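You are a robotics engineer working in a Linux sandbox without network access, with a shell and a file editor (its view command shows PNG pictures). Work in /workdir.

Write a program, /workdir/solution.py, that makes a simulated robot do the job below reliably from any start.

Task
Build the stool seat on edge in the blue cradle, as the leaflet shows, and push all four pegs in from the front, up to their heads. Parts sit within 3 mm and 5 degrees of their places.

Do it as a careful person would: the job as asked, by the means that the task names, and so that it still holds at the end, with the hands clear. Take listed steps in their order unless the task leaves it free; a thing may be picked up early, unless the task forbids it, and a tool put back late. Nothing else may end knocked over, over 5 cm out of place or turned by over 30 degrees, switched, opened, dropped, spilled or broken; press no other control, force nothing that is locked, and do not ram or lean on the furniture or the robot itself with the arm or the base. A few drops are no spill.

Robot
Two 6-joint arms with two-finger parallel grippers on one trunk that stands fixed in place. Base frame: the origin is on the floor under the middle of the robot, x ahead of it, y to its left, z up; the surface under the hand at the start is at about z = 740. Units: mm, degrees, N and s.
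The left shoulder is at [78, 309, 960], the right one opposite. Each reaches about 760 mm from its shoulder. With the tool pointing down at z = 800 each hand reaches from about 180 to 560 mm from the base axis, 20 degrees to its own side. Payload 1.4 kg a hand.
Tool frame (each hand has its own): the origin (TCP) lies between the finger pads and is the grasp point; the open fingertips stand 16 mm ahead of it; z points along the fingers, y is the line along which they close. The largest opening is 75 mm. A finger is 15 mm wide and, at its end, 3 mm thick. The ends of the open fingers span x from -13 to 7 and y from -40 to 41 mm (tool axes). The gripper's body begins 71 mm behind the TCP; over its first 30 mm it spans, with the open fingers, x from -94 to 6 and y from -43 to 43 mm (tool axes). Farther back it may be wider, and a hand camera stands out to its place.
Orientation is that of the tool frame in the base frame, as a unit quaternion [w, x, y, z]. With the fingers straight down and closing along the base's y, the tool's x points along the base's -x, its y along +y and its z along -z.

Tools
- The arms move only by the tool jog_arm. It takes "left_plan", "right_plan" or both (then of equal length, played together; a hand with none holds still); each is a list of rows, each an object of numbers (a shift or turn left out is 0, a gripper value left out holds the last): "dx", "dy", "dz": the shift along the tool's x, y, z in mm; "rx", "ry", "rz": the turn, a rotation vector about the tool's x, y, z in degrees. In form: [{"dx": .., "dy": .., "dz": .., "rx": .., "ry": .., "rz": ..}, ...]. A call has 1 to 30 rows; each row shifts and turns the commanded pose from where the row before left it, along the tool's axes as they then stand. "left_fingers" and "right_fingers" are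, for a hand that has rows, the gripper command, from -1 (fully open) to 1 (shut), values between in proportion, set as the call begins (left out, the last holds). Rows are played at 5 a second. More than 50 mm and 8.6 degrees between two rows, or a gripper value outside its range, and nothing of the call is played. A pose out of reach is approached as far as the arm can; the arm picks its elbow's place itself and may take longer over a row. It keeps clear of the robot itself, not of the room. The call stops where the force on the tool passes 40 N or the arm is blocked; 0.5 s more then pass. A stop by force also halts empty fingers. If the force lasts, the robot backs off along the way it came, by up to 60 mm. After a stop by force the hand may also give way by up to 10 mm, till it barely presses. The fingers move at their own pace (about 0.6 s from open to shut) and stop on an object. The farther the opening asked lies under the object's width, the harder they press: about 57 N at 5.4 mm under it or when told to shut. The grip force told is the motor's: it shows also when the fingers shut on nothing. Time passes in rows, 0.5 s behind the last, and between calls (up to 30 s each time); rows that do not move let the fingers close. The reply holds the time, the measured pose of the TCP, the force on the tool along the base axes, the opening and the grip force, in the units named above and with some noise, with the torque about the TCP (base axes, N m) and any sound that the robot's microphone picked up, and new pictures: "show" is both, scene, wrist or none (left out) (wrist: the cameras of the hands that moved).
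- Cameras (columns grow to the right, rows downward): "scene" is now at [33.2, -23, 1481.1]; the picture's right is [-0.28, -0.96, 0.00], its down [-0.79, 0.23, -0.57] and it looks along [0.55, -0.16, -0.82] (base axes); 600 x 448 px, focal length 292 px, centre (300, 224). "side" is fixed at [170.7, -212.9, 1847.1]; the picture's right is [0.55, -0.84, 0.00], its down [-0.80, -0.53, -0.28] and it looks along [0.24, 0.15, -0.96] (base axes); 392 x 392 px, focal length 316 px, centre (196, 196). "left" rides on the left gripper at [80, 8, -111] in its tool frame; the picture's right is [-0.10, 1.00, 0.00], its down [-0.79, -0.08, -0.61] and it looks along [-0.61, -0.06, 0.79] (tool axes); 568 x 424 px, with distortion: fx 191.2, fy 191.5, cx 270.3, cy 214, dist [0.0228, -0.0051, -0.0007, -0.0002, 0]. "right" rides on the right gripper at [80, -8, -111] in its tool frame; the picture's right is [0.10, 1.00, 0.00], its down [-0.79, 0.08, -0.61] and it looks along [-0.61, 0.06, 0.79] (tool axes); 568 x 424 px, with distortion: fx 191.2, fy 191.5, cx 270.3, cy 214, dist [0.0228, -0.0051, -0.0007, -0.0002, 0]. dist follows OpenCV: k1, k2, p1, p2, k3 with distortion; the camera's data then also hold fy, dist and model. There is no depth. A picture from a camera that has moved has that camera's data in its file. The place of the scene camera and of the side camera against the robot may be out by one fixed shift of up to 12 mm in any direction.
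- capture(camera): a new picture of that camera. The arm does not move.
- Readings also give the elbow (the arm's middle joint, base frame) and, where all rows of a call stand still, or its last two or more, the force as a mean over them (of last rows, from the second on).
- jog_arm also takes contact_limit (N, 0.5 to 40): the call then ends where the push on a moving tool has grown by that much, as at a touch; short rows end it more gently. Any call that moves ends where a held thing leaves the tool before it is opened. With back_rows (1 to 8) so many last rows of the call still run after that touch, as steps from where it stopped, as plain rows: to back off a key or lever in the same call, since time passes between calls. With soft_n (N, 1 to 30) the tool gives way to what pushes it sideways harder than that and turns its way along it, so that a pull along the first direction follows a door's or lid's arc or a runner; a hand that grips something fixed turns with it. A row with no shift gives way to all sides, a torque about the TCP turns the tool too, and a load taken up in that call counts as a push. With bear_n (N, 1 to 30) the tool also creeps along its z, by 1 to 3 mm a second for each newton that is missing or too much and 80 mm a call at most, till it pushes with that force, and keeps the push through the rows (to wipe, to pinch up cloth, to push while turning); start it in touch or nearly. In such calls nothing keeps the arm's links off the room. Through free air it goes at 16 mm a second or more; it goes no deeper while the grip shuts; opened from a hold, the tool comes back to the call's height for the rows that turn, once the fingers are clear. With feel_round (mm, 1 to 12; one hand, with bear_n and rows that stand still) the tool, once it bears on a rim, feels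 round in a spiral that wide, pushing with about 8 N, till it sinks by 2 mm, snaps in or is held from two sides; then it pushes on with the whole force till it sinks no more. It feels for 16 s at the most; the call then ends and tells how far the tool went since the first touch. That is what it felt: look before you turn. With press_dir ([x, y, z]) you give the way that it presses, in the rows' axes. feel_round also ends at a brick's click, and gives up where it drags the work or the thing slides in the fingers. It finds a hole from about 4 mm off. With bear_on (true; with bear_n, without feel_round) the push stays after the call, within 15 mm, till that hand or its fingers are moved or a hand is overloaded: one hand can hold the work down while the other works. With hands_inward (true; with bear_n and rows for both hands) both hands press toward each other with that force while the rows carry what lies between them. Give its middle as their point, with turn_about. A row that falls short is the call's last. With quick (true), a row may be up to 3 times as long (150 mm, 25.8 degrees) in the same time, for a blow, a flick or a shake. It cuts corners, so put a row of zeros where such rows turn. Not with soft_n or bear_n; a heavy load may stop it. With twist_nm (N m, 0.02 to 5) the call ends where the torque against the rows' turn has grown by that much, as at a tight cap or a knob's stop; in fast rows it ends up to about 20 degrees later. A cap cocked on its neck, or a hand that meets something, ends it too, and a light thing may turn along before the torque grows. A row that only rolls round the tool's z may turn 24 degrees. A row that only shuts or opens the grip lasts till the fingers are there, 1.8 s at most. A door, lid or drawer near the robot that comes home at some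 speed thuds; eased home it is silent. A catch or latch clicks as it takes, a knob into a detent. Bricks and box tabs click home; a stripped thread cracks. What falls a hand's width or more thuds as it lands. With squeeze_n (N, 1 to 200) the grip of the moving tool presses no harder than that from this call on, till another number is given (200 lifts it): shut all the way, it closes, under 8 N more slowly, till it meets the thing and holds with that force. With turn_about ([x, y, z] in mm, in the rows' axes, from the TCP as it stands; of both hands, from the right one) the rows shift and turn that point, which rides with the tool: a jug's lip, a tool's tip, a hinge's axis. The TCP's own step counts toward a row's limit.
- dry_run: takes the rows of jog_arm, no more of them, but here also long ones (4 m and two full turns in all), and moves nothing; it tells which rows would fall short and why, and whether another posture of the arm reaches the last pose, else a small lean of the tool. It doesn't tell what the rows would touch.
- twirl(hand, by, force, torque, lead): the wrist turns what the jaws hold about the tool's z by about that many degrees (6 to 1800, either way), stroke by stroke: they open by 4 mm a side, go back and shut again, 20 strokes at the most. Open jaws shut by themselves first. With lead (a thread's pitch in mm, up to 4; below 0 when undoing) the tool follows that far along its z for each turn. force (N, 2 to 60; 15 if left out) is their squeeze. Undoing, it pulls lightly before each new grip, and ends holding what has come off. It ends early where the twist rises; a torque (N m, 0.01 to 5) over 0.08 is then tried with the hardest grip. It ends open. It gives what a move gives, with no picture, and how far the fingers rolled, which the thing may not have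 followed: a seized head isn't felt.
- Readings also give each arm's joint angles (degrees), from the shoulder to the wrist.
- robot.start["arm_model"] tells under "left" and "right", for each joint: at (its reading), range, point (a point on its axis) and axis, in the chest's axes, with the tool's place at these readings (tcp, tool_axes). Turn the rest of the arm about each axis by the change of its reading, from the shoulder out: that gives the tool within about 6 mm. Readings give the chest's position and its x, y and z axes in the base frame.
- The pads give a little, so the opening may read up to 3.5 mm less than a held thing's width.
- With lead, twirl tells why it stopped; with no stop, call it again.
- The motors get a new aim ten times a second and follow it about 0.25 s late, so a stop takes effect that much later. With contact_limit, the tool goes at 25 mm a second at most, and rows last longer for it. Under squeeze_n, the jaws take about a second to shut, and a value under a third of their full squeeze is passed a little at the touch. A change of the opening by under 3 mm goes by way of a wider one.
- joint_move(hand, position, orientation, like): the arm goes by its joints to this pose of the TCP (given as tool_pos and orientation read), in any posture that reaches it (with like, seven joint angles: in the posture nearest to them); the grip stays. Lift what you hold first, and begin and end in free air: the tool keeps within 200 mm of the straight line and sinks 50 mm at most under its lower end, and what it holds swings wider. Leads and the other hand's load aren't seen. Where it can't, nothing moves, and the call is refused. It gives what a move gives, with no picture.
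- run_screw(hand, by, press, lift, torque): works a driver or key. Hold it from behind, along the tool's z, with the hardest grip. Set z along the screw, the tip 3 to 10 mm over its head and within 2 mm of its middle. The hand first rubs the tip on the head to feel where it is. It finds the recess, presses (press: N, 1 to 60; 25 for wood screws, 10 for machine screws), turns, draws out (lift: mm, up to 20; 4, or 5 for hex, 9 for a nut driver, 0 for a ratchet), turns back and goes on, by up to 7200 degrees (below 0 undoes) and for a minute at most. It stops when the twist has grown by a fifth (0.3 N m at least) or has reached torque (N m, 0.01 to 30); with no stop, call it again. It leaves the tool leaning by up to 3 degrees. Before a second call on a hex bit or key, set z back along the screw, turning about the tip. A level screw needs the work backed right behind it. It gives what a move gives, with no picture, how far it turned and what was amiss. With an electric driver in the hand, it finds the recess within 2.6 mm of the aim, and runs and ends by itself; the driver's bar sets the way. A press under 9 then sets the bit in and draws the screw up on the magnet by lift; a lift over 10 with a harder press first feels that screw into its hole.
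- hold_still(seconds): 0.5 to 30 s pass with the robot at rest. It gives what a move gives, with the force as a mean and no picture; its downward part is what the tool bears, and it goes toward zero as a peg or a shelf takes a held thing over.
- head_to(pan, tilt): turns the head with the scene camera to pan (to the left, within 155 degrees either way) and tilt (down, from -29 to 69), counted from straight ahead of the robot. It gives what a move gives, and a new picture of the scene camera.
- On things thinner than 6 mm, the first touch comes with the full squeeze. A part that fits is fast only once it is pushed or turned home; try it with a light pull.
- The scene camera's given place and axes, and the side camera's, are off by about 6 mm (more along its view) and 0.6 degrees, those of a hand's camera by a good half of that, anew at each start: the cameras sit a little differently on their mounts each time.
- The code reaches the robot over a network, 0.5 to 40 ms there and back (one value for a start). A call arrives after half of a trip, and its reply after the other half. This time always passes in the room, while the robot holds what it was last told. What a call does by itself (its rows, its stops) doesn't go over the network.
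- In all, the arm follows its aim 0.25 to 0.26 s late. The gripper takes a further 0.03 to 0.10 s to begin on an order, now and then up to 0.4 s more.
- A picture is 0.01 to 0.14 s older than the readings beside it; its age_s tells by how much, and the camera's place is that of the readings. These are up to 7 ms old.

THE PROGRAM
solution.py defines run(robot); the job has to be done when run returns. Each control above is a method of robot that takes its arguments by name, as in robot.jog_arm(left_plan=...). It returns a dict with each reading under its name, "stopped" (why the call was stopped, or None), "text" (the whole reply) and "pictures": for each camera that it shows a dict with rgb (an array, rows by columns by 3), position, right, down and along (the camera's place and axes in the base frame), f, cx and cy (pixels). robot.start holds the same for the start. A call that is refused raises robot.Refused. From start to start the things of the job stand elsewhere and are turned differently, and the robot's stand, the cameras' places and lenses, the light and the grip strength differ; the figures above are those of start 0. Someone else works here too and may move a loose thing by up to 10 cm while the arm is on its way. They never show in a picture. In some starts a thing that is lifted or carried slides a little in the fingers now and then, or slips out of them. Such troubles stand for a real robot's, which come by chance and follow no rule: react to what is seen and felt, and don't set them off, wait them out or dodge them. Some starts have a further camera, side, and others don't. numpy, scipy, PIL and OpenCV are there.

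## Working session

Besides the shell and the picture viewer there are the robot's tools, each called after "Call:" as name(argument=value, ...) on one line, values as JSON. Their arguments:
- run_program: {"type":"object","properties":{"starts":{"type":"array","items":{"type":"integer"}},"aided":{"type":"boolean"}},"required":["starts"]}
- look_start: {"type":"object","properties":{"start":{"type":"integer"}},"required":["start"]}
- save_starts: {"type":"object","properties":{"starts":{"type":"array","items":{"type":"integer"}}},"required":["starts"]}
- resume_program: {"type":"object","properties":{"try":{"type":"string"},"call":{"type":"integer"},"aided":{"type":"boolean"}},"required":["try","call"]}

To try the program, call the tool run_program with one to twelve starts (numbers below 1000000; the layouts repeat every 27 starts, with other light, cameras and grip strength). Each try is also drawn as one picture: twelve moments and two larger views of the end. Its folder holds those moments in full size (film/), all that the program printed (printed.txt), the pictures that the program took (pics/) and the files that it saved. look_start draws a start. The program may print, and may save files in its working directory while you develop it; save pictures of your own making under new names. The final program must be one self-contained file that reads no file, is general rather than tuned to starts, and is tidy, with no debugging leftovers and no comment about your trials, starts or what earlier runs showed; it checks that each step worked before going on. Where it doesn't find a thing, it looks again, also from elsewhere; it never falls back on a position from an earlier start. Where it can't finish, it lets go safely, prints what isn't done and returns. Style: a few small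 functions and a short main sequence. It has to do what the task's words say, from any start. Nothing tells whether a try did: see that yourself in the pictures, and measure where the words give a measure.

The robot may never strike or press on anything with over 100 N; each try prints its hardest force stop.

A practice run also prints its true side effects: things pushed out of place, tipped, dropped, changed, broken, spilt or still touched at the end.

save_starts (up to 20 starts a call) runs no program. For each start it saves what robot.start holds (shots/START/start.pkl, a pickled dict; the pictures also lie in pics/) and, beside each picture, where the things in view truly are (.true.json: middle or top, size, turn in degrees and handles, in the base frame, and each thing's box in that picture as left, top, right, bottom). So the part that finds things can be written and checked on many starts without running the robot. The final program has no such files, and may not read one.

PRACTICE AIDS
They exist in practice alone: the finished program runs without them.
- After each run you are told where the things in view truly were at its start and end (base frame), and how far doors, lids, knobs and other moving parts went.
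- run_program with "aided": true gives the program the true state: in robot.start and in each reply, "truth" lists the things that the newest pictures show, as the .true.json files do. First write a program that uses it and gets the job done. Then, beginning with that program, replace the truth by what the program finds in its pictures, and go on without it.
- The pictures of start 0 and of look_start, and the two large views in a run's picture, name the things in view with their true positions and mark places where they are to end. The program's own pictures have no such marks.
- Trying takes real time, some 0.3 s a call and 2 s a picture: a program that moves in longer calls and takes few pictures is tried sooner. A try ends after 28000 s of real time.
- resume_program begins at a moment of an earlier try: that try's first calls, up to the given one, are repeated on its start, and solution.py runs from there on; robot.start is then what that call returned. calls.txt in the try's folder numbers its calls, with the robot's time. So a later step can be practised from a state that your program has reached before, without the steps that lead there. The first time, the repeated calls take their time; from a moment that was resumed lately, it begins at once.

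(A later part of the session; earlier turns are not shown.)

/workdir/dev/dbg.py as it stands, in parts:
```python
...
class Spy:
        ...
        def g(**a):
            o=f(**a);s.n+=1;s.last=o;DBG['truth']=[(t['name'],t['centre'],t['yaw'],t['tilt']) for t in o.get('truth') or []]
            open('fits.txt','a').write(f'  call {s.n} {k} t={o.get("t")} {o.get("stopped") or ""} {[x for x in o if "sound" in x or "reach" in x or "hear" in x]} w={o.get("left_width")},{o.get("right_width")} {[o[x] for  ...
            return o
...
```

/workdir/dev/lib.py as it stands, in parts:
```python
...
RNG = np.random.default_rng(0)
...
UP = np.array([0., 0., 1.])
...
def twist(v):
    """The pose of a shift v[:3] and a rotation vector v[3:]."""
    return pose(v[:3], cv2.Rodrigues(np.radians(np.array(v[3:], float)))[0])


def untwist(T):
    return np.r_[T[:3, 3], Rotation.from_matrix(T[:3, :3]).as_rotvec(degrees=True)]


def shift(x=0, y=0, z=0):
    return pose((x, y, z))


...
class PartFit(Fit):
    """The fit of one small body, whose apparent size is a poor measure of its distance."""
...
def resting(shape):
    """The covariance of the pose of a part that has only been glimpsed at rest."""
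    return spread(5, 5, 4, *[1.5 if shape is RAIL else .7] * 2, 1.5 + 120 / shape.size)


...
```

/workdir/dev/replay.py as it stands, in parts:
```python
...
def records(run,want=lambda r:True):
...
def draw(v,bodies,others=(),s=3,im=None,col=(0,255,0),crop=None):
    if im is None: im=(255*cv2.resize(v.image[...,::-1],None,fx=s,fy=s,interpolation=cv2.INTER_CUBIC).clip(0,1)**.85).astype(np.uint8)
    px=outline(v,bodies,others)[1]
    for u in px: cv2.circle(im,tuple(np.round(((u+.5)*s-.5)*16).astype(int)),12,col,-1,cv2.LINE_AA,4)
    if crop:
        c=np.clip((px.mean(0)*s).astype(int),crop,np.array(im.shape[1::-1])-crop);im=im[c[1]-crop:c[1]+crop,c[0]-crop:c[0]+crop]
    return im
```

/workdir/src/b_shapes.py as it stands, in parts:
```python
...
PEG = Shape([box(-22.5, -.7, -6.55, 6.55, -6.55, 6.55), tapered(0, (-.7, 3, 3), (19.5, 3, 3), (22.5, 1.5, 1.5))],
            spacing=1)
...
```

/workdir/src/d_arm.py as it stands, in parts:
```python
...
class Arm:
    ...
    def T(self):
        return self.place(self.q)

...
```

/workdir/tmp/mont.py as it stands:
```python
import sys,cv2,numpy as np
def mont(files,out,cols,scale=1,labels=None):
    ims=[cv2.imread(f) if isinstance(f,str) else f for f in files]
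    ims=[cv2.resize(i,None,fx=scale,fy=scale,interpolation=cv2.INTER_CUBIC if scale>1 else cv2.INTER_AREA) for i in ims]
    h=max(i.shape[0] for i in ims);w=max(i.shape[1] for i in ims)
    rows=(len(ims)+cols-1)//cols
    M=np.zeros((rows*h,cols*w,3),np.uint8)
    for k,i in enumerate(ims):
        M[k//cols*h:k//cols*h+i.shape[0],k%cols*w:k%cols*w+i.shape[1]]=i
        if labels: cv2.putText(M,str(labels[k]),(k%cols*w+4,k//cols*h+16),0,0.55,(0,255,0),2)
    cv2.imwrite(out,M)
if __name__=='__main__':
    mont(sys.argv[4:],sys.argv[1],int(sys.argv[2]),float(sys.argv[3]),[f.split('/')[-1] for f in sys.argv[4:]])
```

View /workdir/runs/066_start269/film.png

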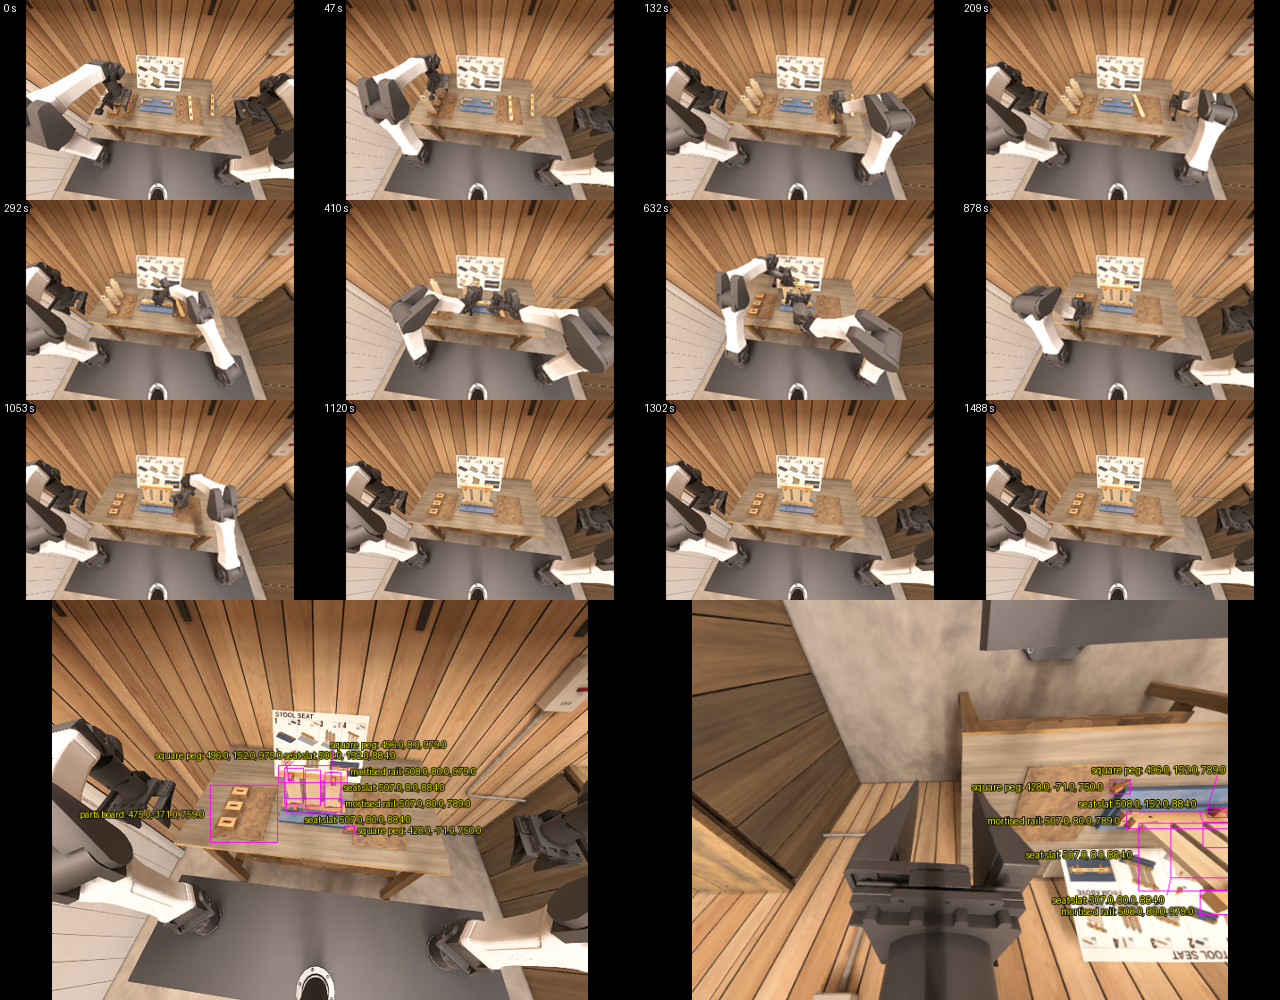

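```bash
cd /workdir; export OMP_NUM_THREADS=1 OPENBLAS_NUM_THREADS=1; cat > tmp/pg.py <<'E'
import sys; sys.path[:0]=['/workdir/dev','/workdir/tmp']
from replay import *
ims=[]
for r in records('066_start269',lambda r:r['what']=='part' and r['n']>=164)[:8]:
    v=r['view'];T=r['bodies'][0][1];print(r['n'],round(r['q'],2),untwist(T).round(1),T[:3,0].round(2))
    ims.append(draw(v,r['bodies'],r['others'],s=5,crop=190))
cv2.imwrite('/workdir/tmp/m.png',np.vstack([np.hstack(ims[:4]),np.hstack(ims[4:8])]))
E
python3 tmp/pg.py; awk '/^## left slat/{exit} {print}' runs/066_start269/fits.txt | grep -E "pick|left the|!!|##" | cut -c1-200; grep -n "pick " runs/066_start269/fits.txt | cut -c1-100
```

```text
164 0.53 [430.6 -57.9 754.3   0.2   0.7 114. ] [-0.41  0.91 -0.  ]
165 0.41 [429.4 -56.7 750.6   0.4   0.7 113.8] [-0.4   0.91 -0.  ]
170 0.34 [424.  -56.  750.   -0.1   0.6 125.5] [-0.58  0.81 -0.01]
175 0.48 [433.1 -59.2 761.9  -0.5   0.5 103.1] [-0.23  0.97 -0.01]
180 0.35 [430.4 -60.7 756.6  -0.1   0.7 129.5] [-0.64  0.77 -0.01]
185 0.32 [427.2 -57.1 756.4  -0.1   0.4 127.9] [-0.61  0.79 -0.  ]
190 0.33 [423.  -51.  750.5  -0.4   0.4 126.6] [-0.6   0.8  -0.01]
195 0.38 [427.1 -56.5 754.1   0.2   0.7 119.1] [-0.49  0.87 -0.  ]
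## bottom rail None
pick 1.1 right [ 508.07 -186.75  764.01] [  0.     0.     4.2  -98.86  98.86  44.01]
picked [-0.2 -0.2 -0.2  0.5  0.1 -0.2]
  call 35 jog_arm t=137.4 stopped in row 11 (right hand): the held thing left the tool; the commanded pose is now the measured one [] w=74.9,0.0 
stopped in row 11 (right hand): the held thing left the tool; the commanded pose is now the measured one [ 33.66  61.45  52.55  35.49  50.38 -46.07] [ 23.91  40.83  79.83  25.91  70.7  -24.1 ]
!! ost recent call last):
<run_path>.Setback: the right arm stopped: stopped in row 11 (right hand): the held thing left the tool; the commanded pose is now the measured one
## bottom rail None
pick 1.1 right [ 558.74 -376.75  756.41] [  0.     0.     4.2  -98.86  98.86  44.01]
picked [-0.6 -0.2 -0.4 -0.2  0.1  0.2]
51:pick 1.1 right [ 508.07 -186.75  764.01] [  0.     0.     4.2  -98.86  98.86  44.01]
138:pick 1.1 right [ 558.74 -376.75  756.41] [  0.     0.     4.2  -98.86  98.86  44.01]
317:pick 4.0 left [401.87 429.81 862.54] [ -4.   0. -25.   0. 117.   0.]
437:pick 1.6 left [481.56 430.93 860.46] [ -4.   0. -23.   0. 112.   0.]
566:pick 0.8 left [562.05 432.23 857.79] [ -8.   0. -23.   0. 112.   0.]
675:pick 8.9 right [521.93 -88.52 760.36] [  6.   -55.     0.    58.63 -83.74 -83.74]
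825:pick 1.2 left [531.51 321.77 754.6 ] [-20.5   0.   12.    0.  135.    0. ]
967:pick 1.2 right [ 558.48 -115.94  755.54] [-20.5   0.   12.    0.  135.    0. ]
1123:pick 2.5 left [431.62 320.88 755.54] [-20.5   0.   12.    0.  135.    0. ]
1267:pick 3.7 right [426.99 -58.7  755.35] [-20.5   0.   12.    0.  135.    0. ]
1331:pick 4.0 right [427.41 -57.74 753.02] [-20.5   0.   12.5   0.  142.    0. ]
1384:pick 1.1 right [431.05 -54.64 756.  ] [-20.5   0.   12.    0.  135.    0. ]
1437:pick 3.5 right [426.29 -58.33 754.75] [-20.5   0.   12.5   0.  142.    0. ]
1491:pick 3.4 right [427.15 -57.77 754.35] [-20.5   0.   12.5   0.  142.    0. ]
1545:pick 3.7 right [426.79 -58.46 753.83] [-20.5   0.   12.5   0.  142.    0. ]
1600:pick 3.9 right [426.14 -55.8  755.04] [-20.5   0.   12.    0.  135.    0. ]
1655:pick 3.6 right [426.68 -56.88 755.74] [-20.5   0.   12.    0.  135.    0. ]
1710:pick 3.1 right [427.37 -58.27 756.17] [-20.5   0.   12.    0.  135.    0. ]
```

View /workdir/tmp/m.png

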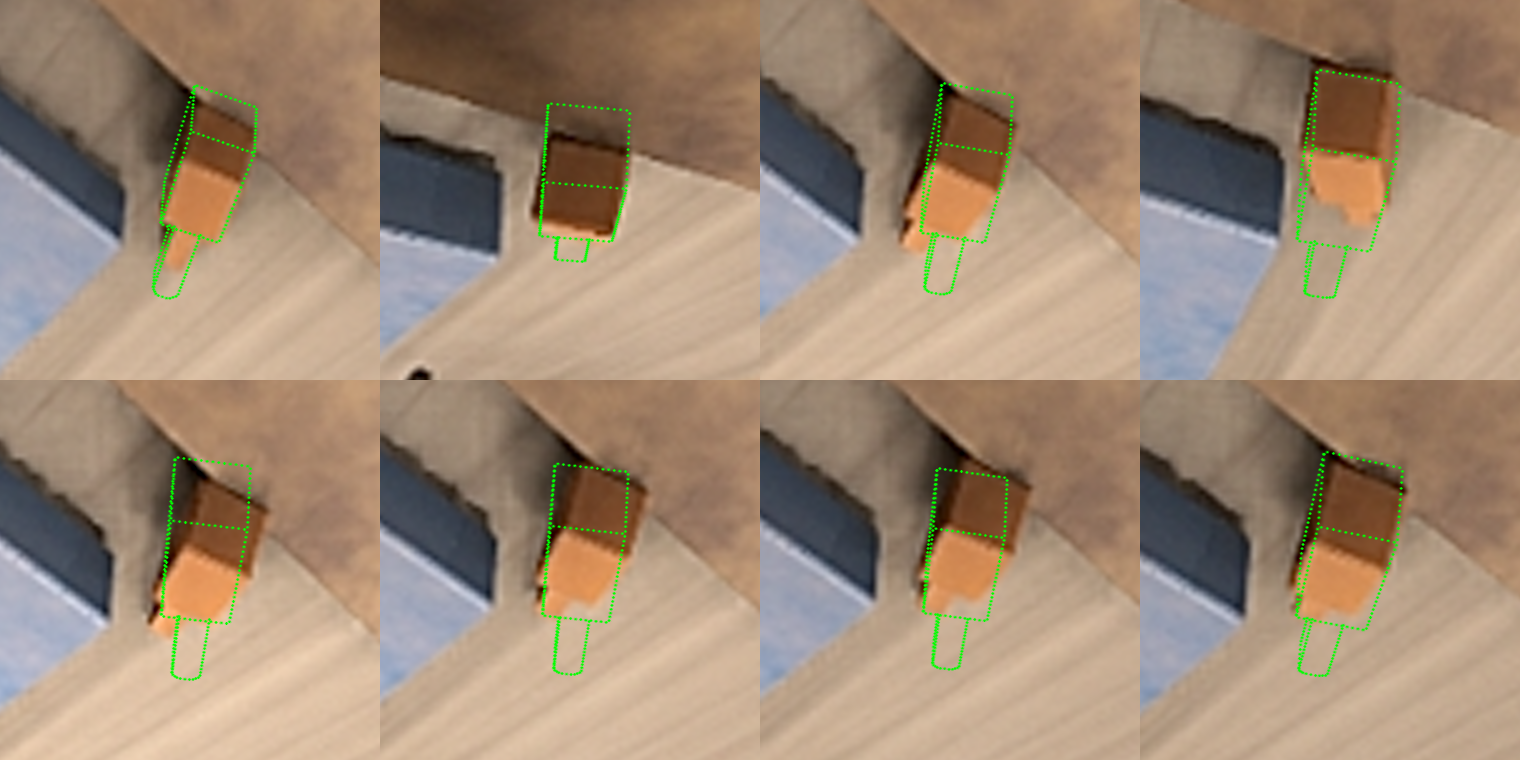

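```bash
cd /workdir; export OMP_NUM_THREADS=1 OPENBLAS_NUM_THREADS=1; cat > tmp/pg2.py <<'E'
import sys,glob; sys.path[:0]=['/workdir/dev','/workdir/tmp']
from replay import *
def tilt(r,n=12):
    v=r['view'];T=r['bodies'][0][1];F=shift(*T[:3,3]-r['twist'][:3]);T0=F@inv(twist(r['twist']))@inv(F)@T
    pitch=np.r_[0,0,0,10*np.cross(UP,T0[:3,0])]
    cov=resting(PEG)+np.outer(pitch,pitch)
    t=time.time();fs=sorted((PartFit(v,PEG,T0,F,cov,r['others'],400,s) for s in RNG.normal(size=(n,6))),key=lambda f:-f.quality);f=fs[0]
    return f"{r['run']} {r['n']} w{r['w']:.0f} {r['q']:.2f} -> w{f.weight:.0f} {[round(float(g.quality),2) for g in fs[:3]]} {f.T[:3,3].round(1)} pitch {np.degrees(np.arcsin(f.T[2,0])):.0f} yaw {np.degrees(np.arctan2(f.T[1,0],f.T[0,0])):.0f} {time.time()-t:.1f}s",f
if sys.argv[1]=='a':
    for r in records('066_start269',lambda r:r['what']=='part' and r['n']>=164): print(tilt(r)[0],flush=True)
else:
    for d in sorted(glob.glob('/workdir/runs/06[1256]_*')):
        run=d.split('/')[-1]
        if run=='066_start269': continue
        for r in records(run,lambda r:r['what']=='part' and r['bodies'][0][0]=='PEG' and r['q']<.62 and r['w']>10): print(tilt(r)[0],flush=True)
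E
(timeout 200 python3 tmp/pg2.py a > tmp/o1.txt &  timeout 200 python3 tmp/pg2.py b > tmp/o2.txt; wait); cat tmp/o1.txt; echo; cat tmp/o2.txt
```

```text
066_start269 164 w33 0.53 -> w29 [0.59, 0.55, 0.5] [430.7 -57.8 753.9] pitch -15 yaw 117 0.6s
066_start269 165 w32 0.41 -> w27 [0.57, 0.57, 0.57] [432.3 -59.6 752. ] pitch -16 yaw 111 0.6s
066_start269 170 w33 0.34 -> w30 [0.45, 0.43, 0.43] [426.2 -54.9 749.1] pitch -12 yaw 123 0.6s
066_start269 175 w38 0.48 -> w35 [0.57, 0.57, 0.57] [432.4 -60.4 757.1] pitch -12 yaw 106 0.6s
066_start269 180 w36 0.35 -> w34 [0.37, 0.37, 0.37] [429.  -58.4 758. ] pitch -4 yaw 129 0.6s
066_start269 185 w34 0.32 -> w34 [0.38, 0.38, 0.38] [428.  -58.  756.8] pitch -5 yaw 127 0.7s
066_start269 190 w32 0.33 -> w30 [0.43, 0.42, 0.42] [426.2 -55.1 749.4] pitch -13 yaw 125 0.7s
066_start269 195 w37 0.38 -> w38 [0.41, 0.39, 0.39] [427.8 -56.5 754.3] pitch -1 yaw 118 0.6s
066_start269 200 w36 0.35 -> w34 [0.49, 0.42, 0.41] [427.9 -57.  751.1] pitch -13 yaw 120 0.5s
066_start269 205 w37 0.38 -> w35 [0.44, 0.4, 0.39] [429.2 -59.  752.9] pitch -13 yaw 119 0.7s

061_start108 136 w27 0.59 -> w27 [0.82, 0.82, 0.82] [591.   96.  754.7] pitch 2 yaw -4 0.6s
061_start108 137 w30 0.58 -> w25 [0.86, 0.86, 0.85] [590.8  96.2 754.7] pitch -2 yaw -4 0.5s
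061_start110 119 w28 0.60 -> w29 [0.72, 0.72, 0.71] [ 576.1 -319.7  756. ] pitch 5 yaw 2 0.6s
061_start110 172 w37 0.22 -> w35 [0.29, 0.29, 0.29] [ 483.  -322.8  756.3] pitch 0 yaw 3 0.6s
061_start115 86 w38 0.15 -> w33 [0.24, 0.22, 0.22] [ 544.4 -204.   759.2] pitch -5 yaw 0 0.6s
061_start116 97 w26 0.49 -> w29 [0.81, 0.81, 0.81] [590.5 226.4 755.2] pitch -1 yaw 1 0.6s
061_start116 98 w24 0.46 -> w30 [0.75, 0.75, 0.75] [586.7 226.8 756.1] pitch 4 yaw 1 0.6s
061_start165 86 w45 0.29 -> w41 [0.43, 0.42, 0.35] [ 445.7 -129.9  754.2] pitch 2 yaw -44 0.6s
062_start123 115 w37 0.22 -> w38 [0.31, 0.29, 0.29] [ 573.8 -187.3  761.5] pitch -3 yaw -17 0.6s
062_start123 140 w37 0.41 -> w41 [0.81, 0.81, 0.81] [561.  292.5 755.2] pitch 2 yaw 1 0.6s
062_start123 146 w35 0.39 -> w37 [0.79, 0.79, 0.79] [562.9 292.  754. ] pitch 2 yaw 1 0.6s
062_start123 153 w24 0.45 -> w28 [0.86, 0.86, 0.86] [559.6 291.6 755.7] pitch 1 yaw -1 0.5s
062_start123 154 w27 0.44 -> w38 [0.76, 0.76, 0.76] [557.7 292.  757.4] pitch 7 yaw -1 0.5s
062_start130 88 w33 0.26 -> w31 [0.33, 0.33, 0.31] [494.2 284.1 755.2] pitch -4 yaw -3 0.6s
062_start134 106 w24 0.51 -> w26 [0.71, 0.7, 0.69] [ 564.8 -131.1  753.8] pitch 1 yaw 3 0.6s
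062_start136 108 w35 0.24 -> w33 [0.36, 0.35, 0.35] [ 547.6 -256.3  757.9] pitch -2 yaw -12 0.7s
062_start136 113 w25 0.44 -> w28 [0.86, 0.83, 0.83] [ 480.6 -292.   758.9] pitch -1 yaw -11 0.6s
062_start219 147 w39 0.24 -> w42 [0.27, 0.27, 0.27] [ 289.7 -533.2  756.7] pitch -3 yaw -41 0.7s
062_start246 242 w33 0.45 -> w33 [0.86, 0.86, 0.86] [ 315.4 -216.8  749.8] pitch -1 yaw 63 0.5s
062_start246 248 w33 0.46 -> w33 [0.84, 0.84, 0.84] [ 316.  -216.1  749.4] pitch -1 yaw 63 0.5s
062_start246 254 w36 0.37 -> w33 [0.83, 0.83, 0.83] [ 316.1 -214.6  749. ] pitch -1 yaw 63 0.5s
062_start246 262 w25 0.60 -> w27 [0.86, 0.85, 0.85] [ 317.2 -218.8  753.8] pitch -1 yaw 64 0.4s
065_start252 186 w40 0.22 -> w35 [0.34, 0.34, 0.34] [585.6 163.4 756.3] pitch -3 yaw -2 0.4s
065_start252 193 w27 0.62 -> w21 [0.8, 0.74, 0.74] [555.5 202.2 752.1] pitch -8 yaw -4 0.3s
065_start254 90 w24 0.55 -> w20 [0.86, 0.84, 0.84] [542.3 265.3 752.8] pitch -9 yaw -6 0.4s
065_start255 89 w37 0.21 -> w36 [0.3, 0.3, 0.3] [570.2 214.4 756.6] pitch -3 yaw -5 0.5s
065_start255 157 w40 0.29 -> w42 [0.59, 0.59, 0.59] [545.2 280.5 756.1] pitch 2 yaw 1 0.4s
065_start255 163 w40 0.61 -> w41 [0.62, 0.62, 0.62] [544.5 282.6 756.4] pitch -1 yaw -1 0.4s
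065_start257 108 w36 0.58 -> w28 [0.71, 0.71, 0.71] [ 448.2 -328.1  758.8] pitch -2 yaw -13 0.5s
065_start258 112 w38 0.60 -> w35 [0.71, 0.7, 0.7] [ 569.  -182.9  755.6] pitch 2 yaw -20 0.4s
066_start266 111 w40 0.29 -> w41 [0.31, 0.29, 0.29] [ 570.9 -271.5  753.9] pitch -6 yaw -13 0.7s
066_start273 133 w30 0.56 -> w31 [0.79, 0.54, 0.49] [ 273.5 -510.9  756.3] pitch -5 yaw -42 0.5s
066_start273 134 w36 0.57 -> w36 [0.84, 0.84, 0.84] [ 274.7 -511.9  753.8] pitch 1 yaw -44 0.5s
066_start273 213 w20 0.51 -> w23 [0.77, 0.77, 0.77] [ 408.7  -50.2 1048.5] pitch -22 yaw -47 0.4s
066_start273 214 w19 0.41 -> w20 [0.72, 0.61, 0.61] [ 406.9  -50.  1040.8] pitch -21 yaw -45 0.4s
066_start273 215 w31 0.31 -> w28 [0.8, 0.79, 0.74] [ 407.8  -51.3 1043.9] pitch -21 yaw -48 0.4s
066_start273 216 w29 0.28 -> w27 [0.8, 0.8, 0.8] [ 407.3  -49.8 1043.8] pitch -21 yaw -47 0.4s
```

```bash
cd /workdir; f(){ grep -vE "^  call|^     [lr] e=|^  File|^    [a-z(\^~ ]*$|near q|fixed q|^    [a-z(]|^[0-9]+ (held|part)" | cut -c1-150; }; awk '/^## right peg of the bottom rail/{p=1} /^## review/{p=0} p' runs/066_start273/fits.txt | f | grep -vE "^sight|^miss" | head -70; ls runs/066_start273/ov | tail -1; grep -E "^[0-9]+ gauge" runs/066_start273/fits.txt | tail -4
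```

```text
## right peg of the bottom rail None
SNAP call 380
pick 22.2 right [ 203.47 -441.35  754.24] [  17.     0.    14.5   -0.  -150.    -0. ]
picked [-0.3  0.3 -3.2  0.   0.   0.2]
effort inf 13.5
159 SLID q0.83 w30 [ 0.6  0.1  1.8 -0.9 -0.   0.1]
taken [ 0.5  0.   1.1 -0.1 -0.7 -0.1]
effort 3.6 None
163 SLID q0.81 w19 [ 0.2  0.5 -0.1  0.1 -2.4 -0.1]
     l [-46.9   4.7  -6.7   0.2  -2.1   0.2] [46.9  5.9] sway [-1.1  0.   0.4  0.1]
     r [-48.6   4.9  -6.4   0.2  -2.2   0.2] [48.6  5.6] sway [-0.4 -0.  -0.1 -0.2]
     l [-29.7   2.8  -1.8   0.1  -0.3  -0.5] [29.7  2.6] sway [ 0.2 -0.4  0.6  0.5]
     r [-30.5   3.   -1.5   0.1  -0.3  -0.4] [30.5  2.8] sway [-0.4 -0.1 -0.1 -0.2]
     l [-29.2   0.8  -0.3  -0.3   0.1  -0.1] [29.2  0.8] sway [ 0.2 -0.4  0.6  0.5]
     r [-29.7   1.   -0.   -0.3   0.2  -0.2] [29.7  0.9] sway [-0.6 -0.2 -0.2 -0.2]
     l [-23.3   1.4   0.4   1.5   1.6  -0.4] [23.3  1.3] sway [-0.  -0.5  0.5  0.3]
     r [-23.1   1.5   0.6   1.5   1.7  -0.4] [23.1  1.3] sway [-0.4 -0.2 -0.2 -0.1]
  push 23.1 1 aside 1.3 [0.  0.  0.7] 
     l [-12.1   0.6  -0.3  -0.6  -0.6   0.2] [12.1  0.7] sway [ 0.  -0.5  0.7  0.5]
     r [-12.3   0.8   0.   -0.6  -0.5   0.1] [12.3  0.8] sway [-0.4 -0.3 -0.1 -0.1]
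  push 12.3 0 aside 0.8 [0.  0.  0.7] 
!! Traceback (most recent call last):
<run_path>.Setback: the left hand does not reach far enough

## right peg of the bottom rail None
SNAP call 426
effort inf None
lay 32.71077810708732 [-143.12  192.81   25.25    0.      0.     47.74]
cradle [np.float64(0.77), np.float64(0.52), np.float64(0.26), np.float64(0.77), np.float64(0.77)]
pick 0.3 right [431.68 -97.39 755.66] [-20.5   0.   12.    0.  135.    0. ]
picked [ 0.  -0.1 -0.8  0.3  1.2  0.1]
effort inf None
lay 20 [-128.87  111.      8.      0.      0.     -0.14]
pick 0.2 left [ 374.86 -162.15  748.  ] [-20.5   0.   12.    0.  135.    0. ]
picked [ 1.2 -0.1 -1.6 -0.9  0.8  0.1]
effort inf None
lay 20 [-120.57   54.78    8.      0.      0.    -68.83]
pick 0.2 left [ 340.3  -207.26  748.  ] [-20.5   0.   12.    0.  135.    0. ]
picked [-0.  -0.1  0.9 -0.3 -0.5 -0.1]
effort inf None
lay 20 [-146.48   -8.04    8.      0.      0.    -33.95]
pick 0.2 left [ 277.17 -232.42  748.  ] [-20.5   0.   12.    0.  135.    0. ]
picked [-1.1  0.1 -0.2 -0.  -0.7  0.1]
effort inf None
lay 20 [-115.75   22.71    8.      0.      0.    -27.05]
198 SLID q0.82 w26 [ 0.8 -0.2 -0.  -0.1 -3.9  0.3]
!! Traceback (most recent call last):
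<run_path>.Setback: the part could not be got into a fitting grasp

## right peg of the bottom rail None
SNAP call 515
cradle [np.float64(0.77), np.float64(0.48), np.float64(0.26), np.float64(0.77), np.float64(0.77)]
pick 0.3 left [ 321.42 -237.35  747.38] [-20.5   0.   12.    0.  135.    0. ]
206 SLID q0.87 w26 [ 0.3  0.  -2.3 -0.1 -1.7 -0.4]
picked [ 0.1  0.  -3.7 -0.1 -1.5 -0.4]
effort inf None
lay 20 [-134.64   -8.22    8.      0.      0.    -34.39]
pick 21.1 right [ 285.3  -241.04  748.  ] [ 11.5   0.   10.5   0.  180.    0. ]
picked [ 0.5  0.2  0.4  0.4 -0.4  0. ]
effort inf 12.1
taken [ 1.4 -0.  -2.   0.4  0.6 -0. ]
effort 3.8 None
218 SLID q0.80 w21 [ 2.1  0.4  1.2  0.5 -2.3 -0.4]
     l [-38.8   0.5   2.2  -1.   -3.1  -0.6] [38.8  3.4] sway [-0.9  0.1  0.8  0.3]
219 SLID q0.87 w22 [-3.9 -0.2  4.2  0.2 -0.4  0.1]
     r [-33.3   0.2   4.   -0.9  -3.4  -0.8] [33.4  5.4] sway [-0.3  0.1 -0.1 -0.2]
     l [-28.7  -0.9   1.4  -0.4  -0.6   0.2] [28.7  1.6] sway [-0.8  0.2  0.9  0.9]
     r [-27.8  -0.5   2.8  -0.4  -0.6   0.3] [27.8  3. ] sway [-0.3  0.2 -0.1 -0.2]
     l [-29.8   0.9  -1.6   0.1   0.5   0.3] [29.8  1.8] sway [-0.6  0.1  0.9  0.9]
     r [-29.3   1.3  -0.2   0.2   0.3   0.3] [29.3  1.4] sway [-0.4  0.1 -0.1 -0.2]
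248.jpg
245 gauge q0.76 w33 [ 7.9  0.1  0.1  4.2 -1.5 -0.6]
246 gauge q0.83 w28 [ 7.6  0.   0.   1.8 -0.3  1.5]
247 gauge q0.85 w32 [-0.1 -0.   0.1  0.  -2.2  0.8]
248 gauge q0.84 w37 [-0.3 -0.   0.  -1.2 -1.   0.7]
```

```bash
cd /workdir; ls; wc -l src/*; cat tmp/resume 2>/dev/null
```

```text
dev
pics
runs
shots
solution.py
src
src_v1
src_v10
src_v11
src_v12
src_v13
src_v2
src_v3
src_v4
src_v5
src_v6
src_v7
src_v8
src_v9
src_v9cant
start0
tmp
   71 src/a_geometry.py
   97 src/b_shapes.py
  174 src/c_tracker.py
  308 src/d_arm.py
  218 src/e_bench.py
  140 src/f_finding.py
  162 src/g_grasps.py
  304 src/h_steps.py
  274 src/i_joining.py
 1748 total
{'062_start129/snap_24.pkl':90.7,'062_start141/snap_150.pkl':386.7}
```

```bash
cd /workdir; cat src/h_steps.py; cat tmp/pg2.py
```

```text
# ---------------------------------------------------------------- looking round

PARKED = np.array([-38, 4, 96, 78, 90, -30])


def park(bench, arm):
    """Folds an arm back beside the bench, where it is in the way of neither the other nor the head's sight."""
    if np.abs(arm.q - PARKED).max() > 12:
        arm.follow(Room(bench, arm).route(PARKED) if bench.cradle else np.linspace(arm.q, PARKED, 12)[1:])


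def fit_mount(arm, picture):
    """Corrects the camera's place on the hand by where it sees the fingers."""
    view = View(picture)
    view.T = arm.mount
    fingers = Shape([], [((FINGER_OUTLINE + (0, arm.width / 2, 0)) * (1, s, 1), (1, 0, 0)) for s in SIDES], 1.5)
    fit = Fit(view, [(fingers, EYE)], arm.mount, spread(4, .3), guesses=400)
    if fit.quality > .55:
        arm.mount = inv(fit.move) @ arm.mount


def find_cradle(bench, view):
    """The pose in which a view shows the cradle, its front toward the robot; or None."""
    poses = candidates(view, CRADLE, EYE, [TABLE], lambda points: norm(points[:, :2], axis=1) < 900)[:3]
    poses = [T @ turn(z=180 * (T[:2, 0] @ T[:2, 3] < 0)) for T in poses] + ([bench.cradle.T] * 2 if bench.cradle else [])
    fits = [(Fit(view, [(CRADLE, T), *((joint.shape, T @ joint.T) for joint in bench.built)], T,
                 spread(6, 6, 8, .5, .5, 1.5)), T) for T in poses]
    log('cradle', [round(fit.quality, 2) for fit, T in fits])  #dbg
    best = least((-fit.quality, fit.move @ T) for fit, T in fits if fit.quality > (.55 if bench.cradle else .62))


def overview(bench):
    """Turns the head till it sees the cradle. Gives that view, set right by the cradle."""
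    pan, tilt = bench.robot.start['head pan, tilt']
    for aside, lower in ((0, 0), (-20, 5), (20, -5), (-60, 0), (60, 0)):
        view = View(bench.robot.head_to(pan=pan + aside, tilt=min(tilt + lower, 68))['pictures']['scene'])
        view.blockers = bench.hands()
        seen = find_cradle(bench, view)
        if seen is not None:
            x, y, _, _, _, yaw = untwist(seen)
            T = shift(x, y, TABLE) @ turn(z=yaw)
            if not bench.cradle or norm(untwist(inv(bench.cradle.T) @ T) * (1, 1, 1, 0, 0, 5)) > 30:
                bench.cradle = Part(CRADLE, T)
            view.T = bench.cradle.T @ inv(seen) @ view.T
            return view
    raise Setback('the cradle is not to be seen')


def study_cradle(bench, arm):
    """Calibrates an arm by looking at the cradle from several sides."""
    for height, lean, heading, roll in ((210, 25, 1, 0), (130, 45, .3, 25), (150, 30, .8, -40), (100, 55, .7, 0)):
        towards = bench.cradle.T[:2, 3] - arm.pivots[0, :2]
        facing = shift(*bench.cradle.T[:3, 3]) @ turn(z=heading * np.degrees(np.arctan2(towards[1], towards[0])))
        T = next((T for back in (50, 90, 20, 130, 170, 210) for T in [facing @ leaning(back, height, lean) @ turn(z=roll)]
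                  if strain(Room(bench, arm, floor=60), T, [], OPEN) < 2), None)
        if T is not None:
            travel(bench, arm, T)
            bench.view(arm)
    if not arm.errors.any():
        raise Setback(f'the {arm.name} camera does not find the cradle')


def look_at(bench, room, points, sight, distance):
    """Takes a hand's camera to where it sees the points, if there is such a place in its room."""
    arm = room.arm
    if arm.width < OPEN - 5:
        arm.fingers(OPEN)
    for _ in range(2):
        T = vantage(bench, room, points, sight, distance)
        with contextlib.suppress(Setback):
            if T is not None:
                travel(bench, arm, T)
                return True
    return False


def survey(bench):
    """Finds the loose parts anew: with the head, then with the hands' cameras, from further sides if need be."""
    for arm in bench.arms:
        park(bench, arm)
    views = [overview(bench)]
    take_stock(bench, views)
    for number, (arm, y) in enumerate(zip(bench.arms * 3, (230, -310, 100, -150, 380, -420))):
        if number > (1 if bench.setbacks < 2 else 3) and not any(map(bench.missing, SYMMETRIES)):
            break
        park(bench, bench.other(arm))
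        if not arm.errors.any():
            study_cradle(bench, arm)
        points = apply(bench.cradle.T, [(x, y + aside, 25) for x in (-120, 0, 120) for aside in (-100, -30, 30, 100)])
        sight = bench.cradle.T[:3, :3] @ (.35, RNG.normal() * .15 * (number > 1) + .2 * (number == 0), -1)
        floor = BOARD + 210 * (bench.missing(SLAT) > 0)  # a slat that is not found yet may stand anywhere
        if look_at(bench, Room(bench, arm, floor=floor), points, sight, 320):
            views.append(bench.view(arm))
        if number:
            take_stock(bench, views)
    bench.surveyed = True
    print('survey', len(views), *sorted(f"{'rsp'[[RAIL, SLAT, PEG].index(p.shape)]}{p.score:.2f}" for p in bench.loose))  #dbg


# ---------------------------------------------------------------- picking, handing over, laying down

def sight(bench, arm, part, wary=False):
    """Looks whether a part is still about where it was; if wary, its edges alone don't prove that it is there."""
    view = bench.view(arm)
    found = bench.refit(view, part) and not (wary and likeness(bench, view, part)[0] < .12)
    log('sight', found, round(likeness(bench, view, part)[0], 2), part.T[:3, 3], np.sqrt(np.diag(part.cov)))  #dbg
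    return found


def close_on(bench, arm, part, grasp, way, halts):
    """Brings the open hand round a part, guided by its camera at halts so far before it, and shuts it."""
    arm.fingers(grasp.gape)
    part.cov = part.cov + resting(part.shape) * np.diag((1, 1, .1, .3, .3, 1))
    for back in halts:
        T = stand_off(Room(bench, arm), part.T @ grasp.T, way, back, arm.width)
        if T is None:
            raise Setback('the part cannot be reached')
        travel(bench, arm, T)
        if not sight(bench, arm, part, wary=back > 50 and part.shape is not PEG):
            raise Setback('the part is not where it was')
    arm.way_out = -55 * way
    for _ in range(3):
        arm.settle(part.T @ grasp.T, way)
        sight(bench, arm, part)  # from so near it may not show well; the fingers will tell
        miss = untwist(inv(part.T @ grasp.T) @ arm.T)
        log('miss', miss.round(1))  #dbg
        if norm(miss[:3] * (1, .6, 1)) < 2.7 and norm(miss[3:]) < 2:
            break
    arm.fingers(0)
    if not -5 < arm.width - grasp.width < 2.5:
        raise Setback(f'the fingers closed to {arm.width:.0f} mm, not on the part')
    arm.held, arm.grip, arm.grip_cov = part, between_pads(inv(arm.T) @ part.T), spread(1.5, .6, 1.5, 2.5, 1, 1)


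def between_pads(grip):
    """A part's pose in the tool's axes once the pads have centred and squared it."""
    normal = grip[:3, np.argmax(np.abs(grip[1, :3]))]
    grip = turn(*np.degrees(np.cross(normal * np.sign(normal[1]), (0, 1, 0)))) @ grip
    return shift(y=-grip[1, 3]) @ grip


def track_load(bench, arm, view, doubt=0):
    """Corrects the pose of the part in a hand by a view, and tells whether it shows; it may have slid in the fingers.

    The other hand's camera is in doubt about this arm: that share of the correction is laid on the work instead.
    """
    def attempt(play, start=0):
        cov = arm.grip_cov + play
        return PartFit(view, shape, arm.T @ arm.grip, arm.T, cov + doubt, bench.standing(), 400, start), cov

    def bettered(fit, cov, quality, attempts):
        rivals = [(-rival.quality, rival, wide) for rival, wide in attempts if rival.weight > .7 * fit.weight]
        return least([(-quality, fit, cov), *rivals])[1:]

    shape = arm.held.shape
    down = np.r_[arm.T[2, :3] * (1, 0, 1), 0, 0, 0] * min(12, shape.size / 6)
    fit, cov = attempt(spread(.4, .2, .4, .4, .7, .3))
    first = fit  #dbg
    fit, cov = bettered(fit, cov, fit.quality + .06, [attempt(spread(3, 1, 3, 1.5, 7, 1.5) + np.outer(down, down))])
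    second = fit  #dbg
    if fit.weight > 50 and fit.quality < (.72 if shape is RAIL else .5):  # it may have slid far
        far = spread(8, 1, 8, 1.5, 9, 1.5) + np.outer(down, down)
        attempts = [attempt(far, start) for start in RNG.normal(size=(16, 6))]
        fit, cov = bettered(fit, cov, max(.72, fit.quality + .09), attempts)
    note(view, 'held' if fit is first else 'SLID' if fit is second else 'FAR', fit, [(shape, fit.raw)], bench.standing())  #dbg
    if fit.found:
        gain = cov @ inv(cov + doubt)
        arm.grip, arm.grip_cov = twist(gain @ fit.twist) @ arm.grip, cov - gain @ (cov + doubt - fit.cov) @ gain.T
        bench.sway = arm.T @ arm.grip @ inv(fit.T) @ bench.sway
    return fit.found


def pick(bench, arm, part, grasp, T):
    """Picks a part up; T is the one of its like poses that the grasp is meant for."""
    park(bench, bench.other(arm))
    part.T = T
    close_on(bench, arm, part, grasp, way_in(T, grasp, part.shape), (90, 40))
    bench.loose.remove(part)
    arm.way_out = 45 * UP
    arm.leave()
    track_load(bench, arm, bench.view(arm))
    log('picked', untwist(arm.grip @ grasp.T).round(1))  #dbg


def let_go(bench, arm, way_out):
    arm.relax()
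    width, arm.held, arm.way_out = arm.width + (11 if arm.held.shape is SLAT else 18), None, way_out
    arm.fingers(width)
    if not arm.leave():
        park(bench, arm)


def hand_over(bench, giver, take, T, like):
    """Holds the part out at T; the other hand takes it, and the first one lets go."""
    part, taker = giver.held, bench.other(giver)
    park(bench, taker)
    travel(bench, giver, T @ inv(giver.grip))
    track_load(bench, giver, bench.view(giver))
    part.T, part.cov, giver.held = giver.T @ giver.grip @ like, spread(3, 1.5), None
    bench.loose.append(part)
    try:
        close_on(bench, taker, part, take, (part.T @ take.T)[:3, 2], [45])
    finally:
        bench.loose.remove(part)
        giver.held = part
    taker.way_out = None
    giver.relax()
    giver.held, giver.way_out = None, -50 * giver.T[:3, 2]
    giver.fingers(giver.width + 30)
    giver.leave()
    track_load(bench, taker, bench.view(taker))
    log('taken', untwist(taker.grip @ take.T).round(1))  #dbg
    park(bench, giver)


def lay_down(bench, arm, fitting):
    """Lays the held part on the bench, if possible so that it can be picked up in one of the fitting grasps."""
    part, room, options = arm.held, Room(bench, arm, floor=0, alone=True, slack=4), []
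    things = Room(bench, arm, floor=-50)
    rests = [rest for _, shape, rest in RESTS if shape is part.shape]
    for attempt in range(4000):
        drop = max(0, attempt / 40 - 50)  # for a grasp that keeps the part from being set right down
        place = shift(*RNG.uniform((-150, -330), (60, 330))) @ turn(z=RNG.uniform(0, 360)) @ rests[RNG.integers(len(rests))]
        x, y, _ = apply(place, part.shape.points).T
        bare = np.abs(y).max() < 135
        T = bench.cradle.T @ shift(z=drop + (1 if bare else BOARD)) @ place
        if x.min() < -175 or things.gap(with_radius(apply(T, part.shape.points[::5]), 0)) < 20:
            continue
        best = least((strain(room, T @ S @ inv(arm.grip), [45 * UP], arm.width + 12), T @ S)
                     for S in SYMMETRIES[part.shape] if (T @ S @ inv(arm.grip))[2, 2] < -.3)
        if best:
            again = [cost + fitting[hand][grasp] for hand in bench.arms
                     for grasp, (cost, _) in picks(bench, Part(part.shape, T), hand, fitting[hand]).items()]
            options.append((best[0] + drop + 3 * (not bare) + min([20, *again]), best[1]))
        if len(options) > 40:
            break
    if not options:
        raise Setback('there is no room to lay the part down')
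    T = least(options)[1]
    log('lay', least(options)[0], untwist(inv(bench.cradle.T) @ T))  #dbg
    park(bench, bench.other(arm))
    travel(bench, arm, shift(z=35) @ T @ inv(arm.grip))
    track_load(bench, arm, bench.view(arm))
    arm.way_out = 45 * UP
    arm.settle(T @ inv(arm.grip), -UP)
    part.T, part.cov = T, resting(part.shape)
    bench.loose.append(part)
    let_go(bench, arm, 55 * UP)


def takings(shape, giver, taker, fitting):
    """The grasps in which to take a part over: those that fit the joint, or else such that it can be handed back."""
    if shape is PEG:
        return fitting[taker] if {*fitting[giver], *fitting[taker]} <= {*FLAT} else {}
    return fitting[taker] or {grasp: grasp.cost + 3 for grasp in GRASPS[shape] if any(
        hands_apart(shape, taker, grasp, giver, last, S) for last in fitting[giver] for S in SYMMETRIES[shape])}


def best_pick(bench, shape, fitting):
    """The arm, part, grasp and like pose to pick with: straight for the joint, else for a hand-over, else anyhow."""
    found = {(arm, part): picks(bench, part, arm, GRASPS[shape])
             for arm in bench.arms for part in bench.loose if part.shape is shape}
    best = least((cost + fitting[arm][grasp], arm, part, grasp) for (arm, part), some in found.items()
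                 for grasp, (cost, _) in some.items() if grasp in fitting[arm])
    if not best or best[0] > AWKWARD + 2:
        plans = {(arm, part): meeting(bench, shape, arm, costs(some), takings(shape, arm, bench.other(arm), fitting))
                 for (arm, part), some in found.items()}
        best = least([(plan[0], *key, plan[1]) for key, plan in plans.items() if plan] + [best or (np.inf,)])
    best = best or least((cost, *key, grasp) for key, some in found.items() for grasp, cost in costs(some).items())
    if not best:
        raise Setback('no such part is within reach')
    log('pick', round(best[0], 1), best[1].name, best[2].T[:3, 3], untwist(best[3].T))  #dbg
    return *best[1:], found[best[1:3]][best[3]][1]


def fetch(bench, joint):
    """Gets a part into a hand so that it can be put into the joint. Gives that arm."""
    shape, fitting = joint.shape, fitting_grasps(bench, joint)
    for _ in range(5):
        if not bench.loads():
            if not bench.surveyed:
                survey(bench)
            pick(bench, *best_pick(bench, shape, fitting))
        arm = next(arm for arm in bench.arms if arm.held)
        if arm.held.mishaps > 2:  # a fresh grip may do better
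            arm.held.mishaps = 0
            lay_down(bench, arm, fitting)
            continue
        held = Grasp(inv(arm.grip), arm.width, 0)
        placing = placings(bench, joint, arm, [held], slack=4)
        effort, like = placing.get(held, (np.inf, None))
        plan = effort > AWKWARD and meeting(bench, shape, arm, {held: 0}, takings(shape, arm, bench.other(arm), fitting))
        log('effort', round(effort, 1), plan and round(plan[0], 1))  #dbg
        if placing and not (plan and plan[0] < effort + 1):
            arm.grip = arm.grip @ inv(like)
            return arm
        if plan:
            hand_over(bench, arm, *plan[2:])
        else:
            lay_down(bench, arm, fitting)
    raise Setback('the part could not be got into a fitting grasp')
import sys,glob; sys.path[:0]=['/workdir/dev','/workdir/tmp']
from replay import *
def tilt(r,n=12):
    v=r['view'];T=r['bodies'][0][1];F=shift(*T[:3,3]-r['twist'][:3]);T0=F@inv(twist(r['twist']))@inv(F)@T
    pitch=np.r_[0,0,0,10*np.cross(UP,T0[:3,0])]
    cov=resting(PEG)+np.outer(pitch,pitch)
    t=time.time();fs=sorted((PartFit(v,PEG,T0,F,cov,r['others'],400,s) for s in RNG.normal(size=(n,6))),key=lambda f:-f.quality);f=fs[0]
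    return f"{r['run']} {r['n']} w{r['w']:.0f} {r['q']:.2f} -> w{f.weight:.0f} {[round(float(g.quality),2) for g in fs[:3]]} {f.T[:3,3].round(1)} pitch {np.degrees(np.arcsin(f.T[2,0])):.0f} yaw {np.degrees(np.arctan2(f.T[1,0],f.T[0,0])):.0f} {time.time()-t:.1f}s",f
if sys.argv[1]=='a':
    for r in records('066_start269',lambda r:r['what']=='part' and r['n']>=164): print(tilt(r)[0],flush=True)
else:
    for d in sorted(glob.glob('/workdir/runs/06[1256]_*')):
        run=d.split('/')[-1]
        if run=='066_start269': continue
        for r in records(run,lambda r:r['what']=='part' and r['bodies'][0][0]=='PEG' and r['q']<.62 and r['w']>10): print(tilt(r)[0],flush=True)
```

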